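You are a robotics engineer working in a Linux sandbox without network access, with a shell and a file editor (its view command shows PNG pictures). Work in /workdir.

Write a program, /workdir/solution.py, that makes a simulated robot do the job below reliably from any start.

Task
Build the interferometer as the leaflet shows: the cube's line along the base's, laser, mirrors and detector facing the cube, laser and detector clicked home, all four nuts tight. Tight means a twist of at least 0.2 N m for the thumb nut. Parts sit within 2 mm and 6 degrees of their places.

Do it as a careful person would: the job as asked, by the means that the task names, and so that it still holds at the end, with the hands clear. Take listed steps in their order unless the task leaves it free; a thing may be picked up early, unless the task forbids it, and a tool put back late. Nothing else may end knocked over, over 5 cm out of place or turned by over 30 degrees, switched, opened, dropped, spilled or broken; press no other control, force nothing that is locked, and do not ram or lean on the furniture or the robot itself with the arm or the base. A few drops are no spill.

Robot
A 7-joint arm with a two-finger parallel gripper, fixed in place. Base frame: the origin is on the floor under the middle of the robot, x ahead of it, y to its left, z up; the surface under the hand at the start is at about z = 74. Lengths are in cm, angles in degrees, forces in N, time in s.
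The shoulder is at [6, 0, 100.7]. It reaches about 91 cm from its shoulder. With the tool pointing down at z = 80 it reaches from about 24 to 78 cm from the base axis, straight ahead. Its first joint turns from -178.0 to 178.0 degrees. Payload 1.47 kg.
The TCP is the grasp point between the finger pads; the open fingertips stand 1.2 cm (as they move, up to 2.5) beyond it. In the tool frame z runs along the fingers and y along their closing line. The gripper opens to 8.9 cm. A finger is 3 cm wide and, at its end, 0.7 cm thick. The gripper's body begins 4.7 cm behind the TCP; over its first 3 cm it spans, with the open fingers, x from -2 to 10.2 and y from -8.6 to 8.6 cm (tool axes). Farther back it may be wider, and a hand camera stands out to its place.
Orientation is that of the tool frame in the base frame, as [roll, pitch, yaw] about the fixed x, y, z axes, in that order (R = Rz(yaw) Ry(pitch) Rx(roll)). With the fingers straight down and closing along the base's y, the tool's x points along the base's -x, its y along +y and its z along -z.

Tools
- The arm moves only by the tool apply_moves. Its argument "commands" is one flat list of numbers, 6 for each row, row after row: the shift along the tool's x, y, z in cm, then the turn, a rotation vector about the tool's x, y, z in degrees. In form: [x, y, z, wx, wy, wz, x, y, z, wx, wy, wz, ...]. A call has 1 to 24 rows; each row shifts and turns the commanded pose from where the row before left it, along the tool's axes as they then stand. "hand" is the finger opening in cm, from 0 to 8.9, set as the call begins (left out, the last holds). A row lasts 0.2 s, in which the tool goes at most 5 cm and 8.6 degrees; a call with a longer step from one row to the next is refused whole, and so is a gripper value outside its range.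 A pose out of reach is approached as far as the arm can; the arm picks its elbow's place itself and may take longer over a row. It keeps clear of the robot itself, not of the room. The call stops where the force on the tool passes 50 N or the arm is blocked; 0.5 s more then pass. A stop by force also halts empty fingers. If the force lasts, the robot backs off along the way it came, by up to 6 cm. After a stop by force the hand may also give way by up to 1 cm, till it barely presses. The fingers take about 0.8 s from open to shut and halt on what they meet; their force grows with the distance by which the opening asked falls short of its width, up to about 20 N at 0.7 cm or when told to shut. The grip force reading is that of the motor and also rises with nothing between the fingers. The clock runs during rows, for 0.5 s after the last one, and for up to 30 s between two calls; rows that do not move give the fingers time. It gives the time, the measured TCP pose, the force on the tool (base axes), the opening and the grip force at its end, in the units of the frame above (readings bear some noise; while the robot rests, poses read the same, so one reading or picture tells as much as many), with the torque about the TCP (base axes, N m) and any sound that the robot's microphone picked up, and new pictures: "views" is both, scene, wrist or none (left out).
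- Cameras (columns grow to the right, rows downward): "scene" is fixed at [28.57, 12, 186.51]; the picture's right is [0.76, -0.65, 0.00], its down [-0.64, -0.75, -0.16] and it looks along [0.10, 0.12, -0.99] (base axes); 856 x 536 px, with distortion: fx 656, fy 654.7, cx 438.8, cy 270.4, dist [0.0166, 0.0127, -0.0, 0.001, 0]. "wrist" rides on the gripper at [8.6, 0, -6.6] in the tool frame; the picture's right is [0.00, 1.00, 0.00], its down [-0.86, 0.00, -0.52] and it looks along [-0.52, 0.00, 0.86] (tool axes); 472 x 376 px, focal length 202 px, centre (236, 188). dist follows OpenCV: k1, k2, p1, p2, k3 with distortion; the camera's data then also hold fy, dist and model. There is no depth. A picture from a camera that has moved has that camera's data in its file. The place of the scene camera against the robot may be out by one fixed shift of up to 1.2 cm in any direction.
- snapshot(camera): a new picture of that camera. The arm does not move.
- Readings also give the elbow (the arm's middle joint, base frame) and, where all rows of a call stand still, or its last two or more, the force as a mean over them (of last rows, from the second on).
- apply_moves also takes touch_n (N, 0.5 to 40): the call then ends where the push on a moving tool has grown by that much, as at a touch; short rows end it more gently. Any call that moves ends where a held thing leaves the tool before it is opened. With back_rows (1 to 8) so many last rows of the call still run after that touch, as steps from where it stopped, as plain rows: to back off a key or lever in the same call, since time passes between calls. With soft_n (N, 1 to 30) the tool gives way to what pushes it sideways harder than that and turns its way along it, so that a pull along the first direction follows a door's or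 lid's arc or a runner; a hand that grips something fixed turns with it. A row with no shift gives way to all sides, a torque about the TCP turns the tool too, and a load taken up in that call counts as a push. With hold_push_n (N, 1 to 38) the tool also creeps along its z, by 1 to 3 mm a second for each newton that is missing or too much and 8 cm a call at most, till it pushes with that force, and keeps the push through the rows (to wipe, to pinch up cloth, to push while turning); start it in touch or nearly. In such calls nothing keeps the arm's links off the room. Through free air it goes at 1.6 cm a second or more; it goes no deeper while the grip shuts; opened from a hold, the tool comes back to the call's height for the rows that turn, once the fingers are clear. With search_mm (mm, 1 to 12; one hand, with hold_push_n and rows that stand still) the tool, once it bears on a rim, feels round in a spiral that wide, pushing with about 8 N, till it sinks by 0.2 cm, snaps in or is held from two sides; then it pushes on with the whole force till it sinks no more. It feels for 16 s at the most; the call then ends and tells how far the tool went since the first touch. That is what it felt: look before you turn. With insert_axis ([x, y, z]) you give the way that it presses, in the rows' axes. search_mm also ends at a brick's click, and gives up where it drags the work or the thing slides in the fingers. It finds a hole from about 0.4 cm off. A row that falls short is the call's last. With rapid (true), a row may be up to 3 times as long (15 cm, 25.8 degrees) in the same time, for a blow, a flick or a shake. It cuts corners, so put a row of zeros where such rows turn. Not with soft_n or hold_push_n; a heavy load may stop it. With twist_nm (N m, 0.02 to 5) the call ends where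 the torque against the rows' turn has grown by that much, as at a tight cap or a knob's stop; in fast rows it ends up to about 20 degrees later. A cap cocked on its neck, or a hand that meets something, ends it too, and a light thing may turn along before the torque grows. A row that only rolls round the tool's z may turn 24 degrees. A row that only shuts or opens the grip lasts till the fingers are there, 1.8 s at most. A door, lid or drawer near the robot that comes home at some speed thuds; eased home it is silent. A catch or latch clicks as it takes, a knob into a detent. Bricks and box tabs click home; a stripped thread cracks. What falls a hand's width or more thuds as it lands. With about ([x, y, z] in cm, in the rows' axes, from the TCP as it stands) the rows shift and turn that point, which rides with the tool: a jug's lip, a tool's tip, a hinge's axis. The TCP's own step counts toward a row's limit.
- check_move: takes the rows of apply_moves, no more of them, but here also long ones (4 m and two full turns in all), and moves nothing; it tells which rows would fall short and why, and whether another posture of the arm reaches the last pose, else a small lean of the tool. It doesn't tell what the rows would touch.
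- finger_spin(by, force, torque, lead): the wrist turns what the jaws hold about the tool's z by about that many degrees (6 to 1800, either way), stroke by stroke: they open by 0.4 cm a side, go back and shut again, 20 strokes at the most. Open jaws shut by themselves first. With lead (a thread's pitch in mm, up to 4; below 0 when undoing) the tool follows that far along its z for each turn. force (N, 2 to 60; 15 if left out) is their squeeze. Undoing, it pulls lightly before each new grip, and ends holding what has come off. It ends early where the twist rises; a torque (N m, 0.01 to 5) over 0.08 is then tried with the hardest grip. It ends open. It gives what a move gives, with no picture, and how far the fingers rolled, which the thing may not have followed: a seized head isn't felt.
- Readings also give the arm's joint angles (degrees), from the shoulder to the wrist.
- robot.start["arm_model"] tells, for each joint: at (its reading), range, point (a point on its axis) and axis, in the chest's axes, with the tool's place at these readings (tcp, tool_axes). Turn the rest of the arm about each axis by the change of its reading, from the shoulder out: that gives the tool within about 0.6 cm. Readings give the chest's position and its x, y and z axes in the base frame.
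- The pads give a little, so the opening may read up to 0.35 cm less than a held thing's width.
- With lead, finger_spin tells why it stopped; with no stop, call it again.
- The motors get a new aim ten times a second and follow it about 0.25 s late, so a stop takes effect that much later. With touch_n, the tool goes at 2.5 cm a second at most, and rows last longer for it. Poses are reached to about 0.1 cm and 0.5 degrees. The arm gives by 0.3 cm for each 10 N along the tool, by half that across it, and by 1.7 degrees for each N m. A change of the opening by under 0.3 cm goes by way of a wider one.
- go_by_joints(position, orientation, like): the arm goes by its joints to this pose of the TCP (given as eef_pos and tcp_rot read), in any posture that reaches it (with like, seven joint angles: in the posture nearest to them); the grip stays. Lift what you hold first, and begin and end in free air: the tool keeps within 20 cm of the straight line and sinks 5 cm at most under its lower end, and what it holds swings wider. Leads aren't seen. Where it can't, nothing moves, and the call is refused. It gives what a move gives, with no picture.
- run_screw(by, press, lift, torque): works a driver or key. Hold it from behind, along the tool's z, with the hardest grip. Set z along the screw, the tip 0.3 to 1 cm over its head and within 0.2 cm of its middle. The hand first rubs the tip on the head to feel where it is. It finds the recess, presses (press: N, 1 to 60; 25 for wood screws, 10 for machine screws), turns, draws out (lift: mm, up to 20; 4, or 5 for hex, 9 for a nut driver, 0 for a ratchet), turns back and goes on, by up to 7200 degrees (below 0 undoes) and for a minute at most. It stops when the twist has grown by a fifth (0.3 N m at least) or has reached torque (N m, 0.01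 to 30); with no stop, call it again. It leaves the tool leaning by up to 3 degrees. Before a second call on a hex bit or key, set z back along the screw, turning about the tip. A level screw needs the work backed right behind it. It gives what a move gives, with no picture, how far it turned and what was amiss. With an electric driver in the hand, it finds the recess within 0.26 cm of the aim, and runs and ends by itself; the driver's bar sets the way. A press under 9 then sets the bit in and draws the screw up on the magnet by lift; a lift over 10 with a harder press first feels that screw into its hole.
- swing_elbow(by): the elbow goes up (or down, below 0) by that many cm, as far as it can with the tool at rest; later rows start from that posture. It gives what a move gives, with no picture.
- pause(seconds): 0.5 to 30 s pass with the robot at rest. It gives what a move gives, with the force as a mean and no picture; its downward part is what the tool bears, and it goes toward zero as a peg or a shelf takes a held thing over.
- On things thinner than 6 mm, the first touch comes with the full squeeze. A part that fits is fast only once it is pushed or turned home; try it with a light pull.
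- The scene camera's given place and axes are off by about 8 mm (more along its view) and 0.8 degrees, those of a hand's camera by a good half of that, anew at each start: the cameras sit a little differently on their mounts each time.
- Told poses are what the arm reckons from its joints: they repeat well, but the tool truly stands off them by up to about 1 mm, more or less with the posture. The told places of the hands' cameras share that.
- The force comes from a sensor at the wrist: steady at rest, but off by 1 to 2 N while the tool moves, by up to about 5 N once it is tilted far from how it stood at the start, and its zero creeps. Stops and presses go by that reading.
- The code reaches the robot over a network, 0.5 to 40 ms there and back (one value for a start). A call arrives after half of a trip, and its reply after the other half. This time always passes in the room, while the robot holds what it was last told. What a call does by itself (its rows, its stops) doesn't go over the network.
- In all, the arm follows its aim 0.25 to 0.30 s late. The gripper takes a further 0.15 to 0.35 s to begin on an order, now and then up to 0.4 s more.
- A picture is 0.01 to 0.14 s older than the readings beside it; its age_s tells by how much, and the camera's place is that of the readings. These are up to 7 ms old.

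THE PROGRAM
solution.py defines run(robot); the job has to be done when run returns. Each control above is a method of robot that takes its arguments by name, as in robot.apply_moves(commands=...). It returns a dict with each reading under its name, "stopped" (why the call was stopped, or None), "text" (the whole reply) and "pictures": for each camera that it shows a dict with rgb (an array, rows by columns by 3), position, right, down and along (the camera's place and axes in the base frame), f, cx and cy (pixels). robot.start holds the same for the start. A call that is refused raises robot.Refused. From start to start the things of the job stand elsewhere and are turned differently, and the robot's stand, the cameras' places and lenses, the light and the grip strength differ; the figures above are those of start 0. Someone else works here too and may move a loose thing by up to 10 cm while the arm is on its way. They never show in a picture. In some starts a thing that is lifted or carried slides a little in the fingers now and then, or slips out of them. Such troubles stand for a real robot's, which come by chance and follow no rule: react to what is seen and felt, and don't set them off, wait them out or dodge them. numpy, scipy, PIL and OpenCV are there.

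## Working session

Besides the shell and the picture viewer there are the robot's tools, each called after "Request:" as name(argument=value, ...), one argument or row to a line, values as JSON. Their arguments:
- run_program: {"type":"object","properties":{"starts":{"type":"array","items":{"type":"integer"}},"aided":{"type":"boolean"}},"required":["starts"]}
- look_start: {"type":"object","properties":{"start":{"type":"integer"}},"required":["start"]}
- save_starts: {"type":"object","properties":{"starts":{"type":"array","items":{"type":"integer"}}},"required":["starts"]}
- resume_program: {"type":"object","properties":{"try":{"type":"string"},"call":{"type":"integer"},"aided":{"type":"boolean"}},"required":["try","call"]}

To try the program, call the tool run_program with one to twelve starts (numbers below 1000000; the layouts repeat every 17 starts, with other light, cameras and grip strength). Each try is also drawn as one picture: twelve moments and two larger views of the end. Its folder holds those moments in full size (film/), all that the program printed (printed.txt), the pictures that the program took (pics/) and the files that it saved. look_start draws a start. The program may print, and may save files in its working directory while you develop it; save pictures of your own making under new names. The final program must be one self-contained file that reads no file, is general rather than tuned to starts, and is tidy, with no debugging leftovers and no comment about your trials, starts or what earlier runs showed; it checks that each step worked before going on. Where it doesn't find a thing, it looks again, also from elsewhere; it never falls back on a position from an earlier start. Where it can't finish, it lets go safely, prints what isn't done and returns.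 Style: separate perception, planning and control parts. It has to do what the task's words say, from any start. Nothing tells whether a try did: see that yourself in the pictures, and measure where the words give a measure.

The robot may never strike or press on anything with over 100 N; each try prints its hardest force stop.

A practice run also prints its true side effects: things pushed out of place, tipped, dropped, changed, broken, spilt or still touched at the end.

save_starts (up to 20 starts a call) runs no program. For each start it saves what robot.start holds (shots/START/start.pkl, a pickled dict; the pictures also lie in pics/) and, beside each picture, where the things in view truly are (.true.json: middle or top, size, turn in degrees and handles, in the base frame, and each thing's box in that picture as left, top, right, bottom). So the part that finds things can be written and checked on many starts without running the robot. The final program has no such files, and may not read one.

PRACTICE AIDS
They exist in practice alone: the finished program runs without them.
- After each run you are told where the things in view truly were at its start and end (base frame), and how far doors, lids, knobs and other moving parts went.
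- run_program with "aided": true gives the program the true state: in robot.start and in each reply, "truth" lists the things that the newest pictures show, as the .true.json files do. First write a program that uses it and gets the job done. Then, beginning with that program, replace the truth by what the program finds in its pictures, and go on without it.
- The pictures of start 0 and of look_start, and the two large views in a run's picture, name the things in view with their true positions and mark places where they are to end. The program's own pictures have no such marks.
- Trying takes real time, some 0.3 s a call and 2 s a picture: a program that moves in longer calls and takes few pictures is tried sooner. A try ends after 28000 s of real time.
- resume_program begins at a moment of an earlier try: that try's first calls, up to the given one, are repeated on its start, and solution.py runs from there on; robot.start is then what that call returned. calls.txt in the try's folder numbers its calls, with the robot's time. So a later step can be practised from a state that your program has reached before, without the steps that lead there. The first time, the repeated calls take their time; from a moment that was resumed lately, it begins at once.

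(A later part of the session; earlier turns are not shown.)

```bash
            arm.move(goal, 1.5, touch_n=12) if held else arm.move(goal, 1.5)

    def look_from_above(self, eye, heading, lean):
        """A picture from high over everything, from as near that place as the arm reaches; None if it does not."""
        kinematics, R = self.arm.kinematics, hand_down(heading, lean)
        outward = unit((eye - kinematics.shoulder) * (1, 1, 0)) * np.sign(apart(eye, kinematics.shoulder) - 50)
        for back in range(0, 24, 2):
            tool = Pose(eye - back * outward - R @ CAMERA_SEAT, R)
            q = kinematics.posture(tool)
            if q is not None:
                try:
                    self.travel(tool) if self.world else self.arm.swing_to(tool, q)
                except Trouble as trouble:
                    print(f"Skipping a view: {trouble}.")
                    return None
                return self.arm.look()
        return None

    def look_round(self, point, count=3, distance=5.5, first=0):
        """Close pictures of a point from different sides."""
        tools = self.planner.viewpoints(point, count, distance, first)
        if self.arm.tool.gap(tools[-1])[1] < self.arm.tool.gap(tools[0])[1]:
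            tools.reverse()
        views = []
        for tool in tools:
            self.travel(tool)
            if self.arm.width < WIDE_OPEN - 0.4:
                self.arm.set_hand(WIDE_OPEN)
            views.append(self.arm.look())
        return views

    # ---- finding things

    def find_base(self):
        """Finds the base and, from its dots, the camera's true seat and the bench's height."""
        arm = self.arm
        view = View(arm.reply["pictures"]["wrist"], arm.tool, arm.width, arm.optics)
        for azimuth in (20, -20, 60, -60, 0, 40, -40, None):
            likeness, pose = spot_base(view, NOMINAL_TABLE) if view else (0, None)
            if likeness > 0.45:
                views = [self.look_from_above(pose.p + turn(EZ, heading) @ (back, 0, height), heading, lean)
                         for side, back, height, lean in self.CALIBRATION_VIEWS
                         for heading in [arm.kinematics.azimuth(pose.p) + side]]
                views = [view for view in views if view]
                try:
                    pose = calibrate(views, pose, arm.optics)
                    arm.optics.balance = white_balance(views, pose)
                    self.world = World(pose)
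                    self.planner = Planner(arm.kinematics, self.world)
                    track_base(self.world, views)
                    return
                except Trouble as trouble:
                    print(f"Looking further for the base: {trouble}.")
            if azimuth is not None:
                eye = arm.kinematics.shoulder * (1, 1, 0) + turn(EZ, azimuth) @ (55, 0, NOMINAL_TABLE + 38)
                view = self.look_from_above(eye, azimuth, -25)
        raise Trouble("the base was not found")

    def survey(self):
        """Looks over the whole bench, from other places than the last time, and maps it anew."""
        world = self.world
        eyes = [world.base.pose((x, y, 25 - 3 * (self.surveys % 3))) for x, y in self.SURVEYS[self.surveys % 2]]
        views = [self.look_from_above(eye, self.arm.kinematics.azimuth(eye), -25) for eye in eyes]
        views = [view for view in views if view]
        if not self.surveys:
            world.outline = bench_outline(views, world)
        self.surveys += 1
        track_base(world, views)
        map_bench(world, views)

    def inspect(self, point, kind):
        """Looks closely at a place; returns the thing of that kind which is there, if any."""
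        world = self.world
        if kind in (WALL, LID):
            thing = world.loose(kind)[0]
            match = refit(thing, self.look_round(thing.pose.p, 3, 14 if kind is WALL else 9), world, 1.0)
            debug("large", kind.name, thing.pose.local(match.pose.p), f"q{match.quality:.2f} e{match.edges:.2f}")
            if match.quality > 0.25 and match.edges > 0.25:
                thing.pose = match.pose
                return thing
            world.things.remove(thing)
            return None
        point = np.r_[point[:2], world.support(point) + 1.3]
        views = self.look_round(point)
        identify(world, views, point, 6.5, exact=True)
        near = [thing for thing in world.loose(kind) if apart(thing.pose.p, point) < 3]
        return max(near, key=lambda thing: thing.weight, default=None)

    def search_round(self, point):
        """A wider look round a place where a thing was lost."""
        point = np.r_[point[:2], self.world.table + 1.3]
        identify(self.world, self.look_round(point, 3, 14), point, 14)

    def locate(self, kind):
        """A thing of that kind, just seen from close by."""
        world = self.world
        for _ in range(3):
            for _ in range(6):
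                believed = sorted(world.loose(kind), key=lambda thing: -thing.weight)
                leads = believed + sorted((lead for lead in world.leads if lead.kind is kind), key=lambda lead: -lead.weight)
                if not leads:
                    break
                thing = self.inspect(leads[0].pose.p, kind)
                if thing:
                    return thing
                if believed and kind in SMALL_KINDS:
                    self.search_round(leads[0].pose.p)
            print(f"The {kind.name} is not where it was thought to be; looking over the bench again.")
            self.survey()
        raise Lost(f"the {kind.name} was not found")

    # ---- handling things

    def pick(self, transfer):
        """Takes the thing, after a last look that it still lies there, and lifts it off."""
        arm, thing, grasp = self.arm, transfer.thing, transfer.grasp
        tool = thing.pose @ grasp.tool
        self.travel(tool.shifted(-tool.R[:, 2] * Planner.APPROACH))
        match = refit(thing, [arm.look()], self.world)
        debug("last look", match.pose.p - thing.pose.p, f"{match.pose.gap(thing.pose)[1]:.1f} q{match.quality:.2f} e{match.edges:.2f}")
        if match.quality < 0.08 or match.edges < 0.2 or match.pose.gap(thing.pose)[0] > 0.35:
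            raise Trouble(f"the {thing.kind.name} is no longer where it was")
        arm.set_hand(grasp.opening)
        arm.settle_at(tool.shifted(-tool.R[:, 2] * Planner.APPROACH))
        if arm.glide(tool, 0.5, touch_n=5):
            debug(arm.reply["text"])
            arm.glide(tool.shifted(-tool.R[:, 2] * Planner.APPROACH))
            raise Trouble(f"the fingers met something on their way to the {thing.kind.name}")
        arm.settle_at(tool)
        debug("at grasp", arm.tool.p - tool.p, arm.reply["ft_force"])
        arm.set_hand(0)
        debug("closed", arm.width, grasp.width, arm.reply["finger_force"], arm.reply["ft_force"])
        if abs(arm.width + 0.1 - grasp.width) > 0.35:
            arm.set_hand(grasp.opening)
            arm.glide(tool.shifted(-tool.R[:, 2] * Planner.APPROACH))
            raise Trouble(f"the fingers did not close on the {thing.kind.name} as they should")
        self.held = transfer
        arm.move(arm.tool.raised(2.5), 0.5)
        debug("lifted", arm.width, arm.reply["ft_force"], arm.reply["wrist_torque"])

    def check_grip(self):
        """Looks how the thing sits in the fingers, and returns that picture."""
        held, view = self.held, self.arm.look()
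        if self.arm.width < held.grasp.width - 0.6:
            raise Trouble(f"the {held.thing.kind.name} has slipped out")
        match = find_in_hand(held.thing, view.tool @ held.grasp.tool.inv(), view, self.world)
        held.grasp = replace(held.grasp, tool=match.pose.inv() @ view.tool)
        held.thing.pose = match.pose
        return view

    def let_go(self):
        """Opens a little and draws the fingers back."""
        arm, held = self.arm, self.held
        held.thing.pose, self.held = arm.tool @ held.grasp.tool.inv(), None
        arm.set_hand(held.grasp.width + 0.7)
        arm.move(arm.tool.shifted(-arm.tool.R[:, 2] * 2), 0.5)
        arm.move(arm.tool.shifted(-arm.tool.R[:, 2] * (Planner.APPROACH - 2)))

    def put_down(self):
        arm, held = self.arm, self.held
        self.travel(held.goal.raised(3) @ held.grasp.tool)
        self.check_grip()
        arm.move(held.goal.raised(0.8) @ held.grasp.tool, 0.6)
        arm.glide(held.goal.raised(-0.5) @ held.grasp.tool, 0.08, touch_n=3)
        debug("put down", (arm.tool @ held.grasp.tool.inv()).p - held.goal.p, arm.reply["ft_force"], arm.reply["stopped"])
        self.let_go()

    def aim(self, seat, height):
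        """Holds the thing that high over its seat, by what the camera shows of both."""
        arm, held, world = self.arm, self.held, self.world

        def tool_over_seat():
            goal = min(twins(held.thing.kind, world.base.pose @ seat), key=lambda twin: twin.gap(held.goal)[1])
            if not held.thing.kind.period:
                now = arm.tool @ held.grasp.tool.inv()
                goal = Pose(goal.p, swing(now.R[:, 2], EZ) @ now.R)
            return goal.raised(height) @ held.grasp.tool

        arm.move(tool_over_seat(), 0.8, touch_n=8)
        track_base(world, [self.check_grip()])
        arm.settle_at(tool_over_seat())
        return tool_over_seat().raised(-height)

    def insert(self, seat):
        """Lowers the held thing into or onto its seat and lets go."""
        arm, held = self.arm, self.held
        kind = held.thing.kind
        entry = ENTRY_HEIGHTS.get(kind, RIM)
        clear = max(entry + 1.5, STUD_TOP - (seat.p[2] - kind.half[2]) + 0.8 if kind is WALL else 3.6 * (kind not in ENTRY_HEIGHTS))
        self.travel(held.goal.raised(clear) @ held.grasp.tool)
        self.aim(seat, clear)
        home = self.aim(seat, entry + 0.5)
        stopped = arm.glide(home.raised(-0.25), 0.1, touch_n=4)
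        debug("lowered", arm.tool.p - home.p, arm.reply["ft_force"], stopped)
        if arm.tool.p[2] - home.p[2] > 0.22 and kind is not NUT:
            stopped = arm.call("apply_moves", commands=[0] * 12, hold_push_n=10, search_mm=3,
                               insert_axis=(-arm.tool.R[2]).tolist())
            debug("searched", arm.tool.p - home.p, arm.reply["text"])
        if kind in (LASER, DETECTOR):
            arm.call("apply_moves", commands=[0] * 30, hold_push_n=25)
            debug("pressed", arm.tool.p - home.p, arm.reply["text"])
        if kind is NUT:
            for _ in range(4):
                arm.call("finger_spin", by=1800, torque=0.3, lead=1.0)
                debug("spun", arm.tool.p - home.p, arm.reply["text"])
                if "twist" in arm.reply["text"]:
                    break
        self.let_go()

    def is_seated(self, thing, seat):
        """Looks whether a thing sits in its seat."""
        world = self.world
        views = self.look_round((world.base.pose @ seat).p, 2, 5.5 if thing.kind in SMALL_KINDS else 12)
        track_base(world, views)
        goal = min(twins(thing.kind, world.base.pose @ seat), key=lambda twin: twin.gap(thing.pose)[1])
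        match = polish(thing.kind, goal, [Sight(view, world, [thing]) for view in views])
        distance, angle = match.pose.gap(goal)
        debug("seated?", goal.local(match.pose.p), f"{angle:.1f} t{match.pose.tilt:.1f} q{match.quality:.2f} e{match.edges:.2f}")
        thing.pose, thing.built_in = goal, True
        return True

    def recover(self):
        """After a mishap: sets down what is still held, or looks for what was lost."""
        if self.held:
            raise Lost("mishap")

    def install(self, step):
        kind, seat = STEPS[step]
        for _ in range(6):
            try:
                transfer = self.planner.next_transfer(self.locate(kind), seat)
                debug("plan", transfer.thing.kind.name, transfer.final, f"lean {180 - (transfer.thing.pose @ transfer.grasp.tool).tilt:.0f}",
                      f"w{transfer.grasp.width:.1f}/{transfer.grasp.opening:.1f} m{transfer.grasp.merit:.2f}", transfer.grasp.tool.p)
                self.pick(transfer)
                if not transfer.final:
                    self.put_down()
                    continue
                self.insert(seat)
                if self.is_seated(transfer.thing, seat):
                    self.seated[step] = transfer.thing
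                    return
            except Trouble as trouble:
                print(f"Trying again: {trouble}.")
                self.recover()
        raise Lost(f"the {kind.name} could not be built in")

    def build(self):
        if not self.world:
            self.find_base()
            self.survey()
        for step in range(len(STEPS)):
            if step not in self.seated:
                self.install(step)
E
python3 - <<'E'
s=open('/workdir/src/00_head.py').read()
s=s.replace("from dataclasses import dataclass, field","from dataclasses import dataclass, field, replace")
s=s.replace('''def unit(v):''','''class Lost(Exception):
    """The job cannot be finished."""


def unit(v):''')
open('/workdir/src/00_head.py','w').write(s)
s=open('/workdir/src/12_kit.py').read()
s=s.replace("BASE = base()\n","""# How high over its seat a part first meets the base, where that is not at a socket's rim.
ENTRY_HEIGHTS = {SLEEVE: STUD_TOP - PLATE_TOP, WALL: -PLATE_TOP, LID: STUD_TOP - PLATE_TOP - 3.6,
                 NUT: STUD_TOP - PLATE_TOP - 3.6 - LID_THICKNESS}
BASE = base()
""").replace("WIDE_OPEN = 8.8","WIDE_OPEN = 8.8\nNOMINAL_TABLE = 74.0")
open('/workdir/src/12_kit.py','w').write(s)
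s=open('/workdir/src/24_base.py').read()
s=s.replace("    return base, fit\n","    return base\n")
open('/workdir/src/24_base.py','w').write(s)
E
sed -i 's/b,fit=calibrate(G/b=calibrate(G/' w/common.py
cat > dev/main.py <<'E'

# ---- development harness
import pickle, time, traceback, sys, base64, os
np.set_printoptions(precision=2, suppress=True, linewidth=200)
KINDS={k.name:k for k in (*SMALL_KINDS,WALL,LID,BOARD,TRAY,LEAFLET,BASE)}
LOG=[]; CALLS=[0]; STATES={}; B=[None]; T0=time.time()
def debug(*a): print(f'[{CALLS[0]}]',*a)
def pack(b):
    w=b.world; t=lambda x:(x.kind.name,x.pose.p,x.pose.R,x.built_in,x.weight)
    return dict(things=[t(x) for x in w.things],leads=[t(x) for x in w.leads],outline=w.outline,table=w.table,corr=(b.arm.optics.correction.p,b.arm.optics.correction.R),bal=b.arm.optics.balance,
      seated={k:w.things.index(v) for k,v in b.seated.items() if v in w.things},surveys=b.surveys,held=b.held and (w.things.index(b.held.thing) if b.held.thing in w.things else None,b.held.grasp.tool.p,b.held.grasp.tool.R,b.held.grasp.width))
def unpack_world(d):
    t=lambda x:Thing(KINDS[x[0]],Pose(x[1],x[2]),x[3],x[4]); th=[t(x) for x in d['things']]
    w=World(th[0].pose); w.things=th; w.base=th[0]; w.leads=[t(x) for x in d['leads']]; w.outline=d['outline']; w.table=d['table']; return w
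def run(robot):
    if RESUME:
        d=pickle.loads(base64.b64decode(RESUME)); robot.start.setdefault('arm_model',d['arm_model']); robot.start.setdefault('chest position',d['chest']); CALLS[0]=d['call']
    b=B[0]=Builder(robot); extra=dict(arm_model=robot.start['arm_model'],chest=robot.start['chest position'])
    if RESUME:
        b.world=unpack_world(d); b.planner=Planner(b.arm.kinematics,b.world); b.arm.optics.correction=Pose(*d['corr']); b.arm.optics.balance=d['bal']; b.seated={k:b.world.things[v] for k,v in d['seated'].items()}; b.surveys=d['surveys']
    call0,look0,inst0=Arm.call,Arm.look,Builder.install
    def call(s,c,**k):
        r=call0(s,c,**k); CALLS[0]+=1; return r
    def look(s):
        v=look0(s); f=sys._getframe(1); pic={k:x for k,x in s.reply['pictures']['wrist'].items() if k!='rgb'}
        LOG.append(dict(call=CALLS[0],tag=f.f_code.co_name+'<'+f.f_back.f_code.co_name,pic=pic,png=cv2.imencode('.png',v.rgb)[1],tool=(v.tool.p,v.tool.R),width=v.width,state=b.world and pack(b))); return v
    def inst(s,step):
        STATES[step]=dict(pack(s),call=CALLS[0],**extra); debug('==== step',step,STEPS[step][0].name,'t',round(s.arm.reply['t']),'real',round(time.time()-T0))
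        if step>=STOP: raise Lost('stop')
        return inst0(s,step)
    Arm.call,Arm.look,Builder.install=call,look,inst
    try: EXPERIMENT(b) if EXPERIMENT else b.build()
    except Exception: print(traceback.format_exc()[-900:])
    debug('==== end t',round(b.arm.reply['t']),'real',round(time.time()-T0))
    pickle.dump(dict(log=LOG,states=STATES),open('log.pkl','wb'))
E
cat > build.sh <<'E'
#!/bin/bash
# ./build.sh STOP [run_dir step] [experiment.py] : development build
cd /workdir; cat src/*.py dev/main.py > solution.py
echo "STOP=${1:-99}; RESUME=None; EXPERIMENT=None" >> solution.py
if [ -n "$2" ] && [ "$2" != - ]; then python3 -c "
import pickle,base64,sys
d=pickle.load(open('$2/log.pkl','rb'))['states'][$3]; print('resume at call',d['call'],file=sys.stderr); print('RESUME=',base64.b64encode(pickle.dumps(d)))" >> solution.py; fi
[ -n "$4" ] && cat $4 >> solution.py
python3 -m py_compile solution.py
E
chmod +x build.sh; cat >> w/common.py <<'E'
VERBOSE=[False]
def debug(*a):
    if VERBOSE[0]: print(*a)
E
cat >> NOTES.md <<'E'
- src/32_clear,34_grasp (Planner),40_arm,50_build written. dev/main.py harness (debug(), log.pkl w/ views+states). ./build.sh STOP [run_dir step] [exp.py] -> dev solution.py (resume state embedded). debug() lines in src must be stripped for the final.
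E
cat > w/t1.py <<'E'
V,W=load_world(1); VERBOSE[0]=True; t=time.time(); map_bench(W,V['survey']); print(time.time()-t)
P=Planner(Kinematics(load(1)[3]['start']),W)
for th in W.things[4:9]:
    t=time.time(); T=P.viewpoints(th.pose.p,3); q=P.kinematics.posture(T[0]); r=P.route(T[0],q,P.viewpoints(W.base.pose.p,1)[0],hand_boxes(8.8)); print(th.kind.name,[(round(x.p[2]-W.table,1),round(180-x.tilt),round(x.yaw)) for x in T],r[0].p[2]-W.table,len(r[1]),time.time()-t)
E
w/mk.sh w/t1.py 2>&1 | cut -c1-130 | awk 'NR<=26 || !/^match/'
```

```text
match laser [-15.17  14.09  -0.5 ] t180 q0.77 e0.44 w13.55 ['nut 7.20', 'wave plate 6.03', 'cartridge 2.50', 'detector 2.17', 'det
match sleeve [-22.86  29.71  -1.  ] t90 q0.57 e0.59 w13.49 [] False
match cube [-30.29 -20.73  -0.7 ] t0 q0.77 e0.49 w7.27 ['cartridge 4.03', 'sleeve 2.80'] False
match aperture [-19.9    8.42  -0.4 ] t180 q0.82 e0.46 w7.25 ['lens 1.33'] False
match sleeve [ 47.18 -18.58   0.  ] t0 q0.79 e0.50 w6.63 ['cartridge 2.50', 'cube 1.28'] False
match cartridge [-10.07 -18.78  -0.5 ] t0 q0.92 e0.63 w6.32 ['cube 2.49', 'sleeve 2.11', 'nut 1.21', 'wave plate 0.58', 'filter 0.
match nut [ 32.32 -20.67  -0.55] t90 q0.83 e0.36 w6.04 ['laser 3.58', 'cartridge 1.73', 'wave plate 1.46', 'detector 0.52'] False
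match sleeve [-6.86 14.77  0.  ] t0 q0.84 e0.43 w5.35 ['cartridge 2.53', 'cube 1.39'] False
match lens [-49.4    2.73  -0.4 ] t180 q0.60 e0.42 w5.10 [] False
match nut [  5.42 -14.58  -0.55] t90 q0.81 e0.32 w5.00 ['laser 2.56', 'cartridge 1.47', 'detector 1.17', 'wave plate 0.85'] False
match nut [ 17.14 -14.71  -0.15] t90 q0.84 e0.33 w4.96 ['laser 3.27', 'wave plate 1.02', 'cartridge 1.02'] False
match sleeve [ 26.53 -21.22   0.  ] t0 q0.66 e0.40 w4.64 ['cartridge 2.07', 'cube 1.04'] False
match nut [ 24.25 -12.93  -0.15] t90 q0.79 e0.28 w4.61 ['laser 2.62', 'wave plate 0.82', 'cartridge 0.37'] False
match detector [-15.49   4.15  -0.4 ] t0 q0.44 e0.48 w4.14 [] False
match mirror [-36.81 -20.39  -0.4 ] t0 q0.36 e0.45 w4.12 ['sleeve 2.00', 'cartridge 1.89', 'cube 0.93', 'detector 0.54'] False
match wave plate [-15.76  -1.36  -0.4 ] t180 q0.45 e0.42 w3.10 ['nut 1.89', 'detector 1.73'] False
match sleeve [26.96 -8.28  0.4 ] t0 q0.38 e0.37 w2.74 ['cartridge 0.30'] False
match filter [-46.61  -3.55  -0.6 ] t90 q0.31 e0.38 w1.94 [] False
8.342423439025879
wall [(np.float64(8.2), 12, -87), (np.float64(7.2), 12, 62), (np.float64(8.2), 12, 162)] 10.0 52 0.2535843849182129
lid [(np.float64(8.1), 12, -88), (np.float64(8.1), 12, 12), (np.float64(8.1), 12, 161)] 8.075180805870446 35 0.20683860778808594
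laser [(np.float64(6.8), 0, -52), (np.float64(6.8), 0, 48), (np.float64(6.8), 0, -162)] 10.0 35 0.15765166282653809
sleeve [(np.float64(9.1), 38, -91), (np.float64(7.1), 38, 53), (np.float64(12.2), 38, 151)] 10.0 51 0.2411332130432129
cube [(np.float64(6.6), 0, -77), (np.float64(6.6), 0, 73), (np.float64(6.6), 0, 173)] 10.0 52 0.1862339973449707
```

```bash
cd /workdir && wc -l src/*.py dev/main.py && cat build.sh
```

```text
   111 src/00_head.py
   187 src/10_shapes.py
   210 src/12_kit.py
   213 src/20_view.py
   201 src/22_fit.py
    91 src/24_base.py
   194 src/26_survey.py
    72 src/30_kin.py
    53 src/32_clear.py
   279 src/34_grasp.py
    82 src/40_arm.py
   285 src/50_build.py
    35 dev/main.py
  2013 total
#!/bin/bash
# ./build.sh STOP [run_dir step] [experiment.py] : development build
cd /workdir; cat src/*.py dev/main.py > solution.py
echo "STOP=${1:-99}; RESUME=None; EXPERIMENT=None" >> solution.py
if [ -n "$2" ] && [ "$2" != - ]; then python3 -c "
import pickle,base64,sys
d=pickle.load(open('$2/log.pkl','rb'))['states'][$3]; print('resume at call',d['call'],file=sys.stderr); print('RESUME=',base64.b64encode(pickle.dumps(d)))" >> solution.py; fi
[ -n "$4" ] && cat $4 >> solution.py
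python3 -m py_compile solution.py
```

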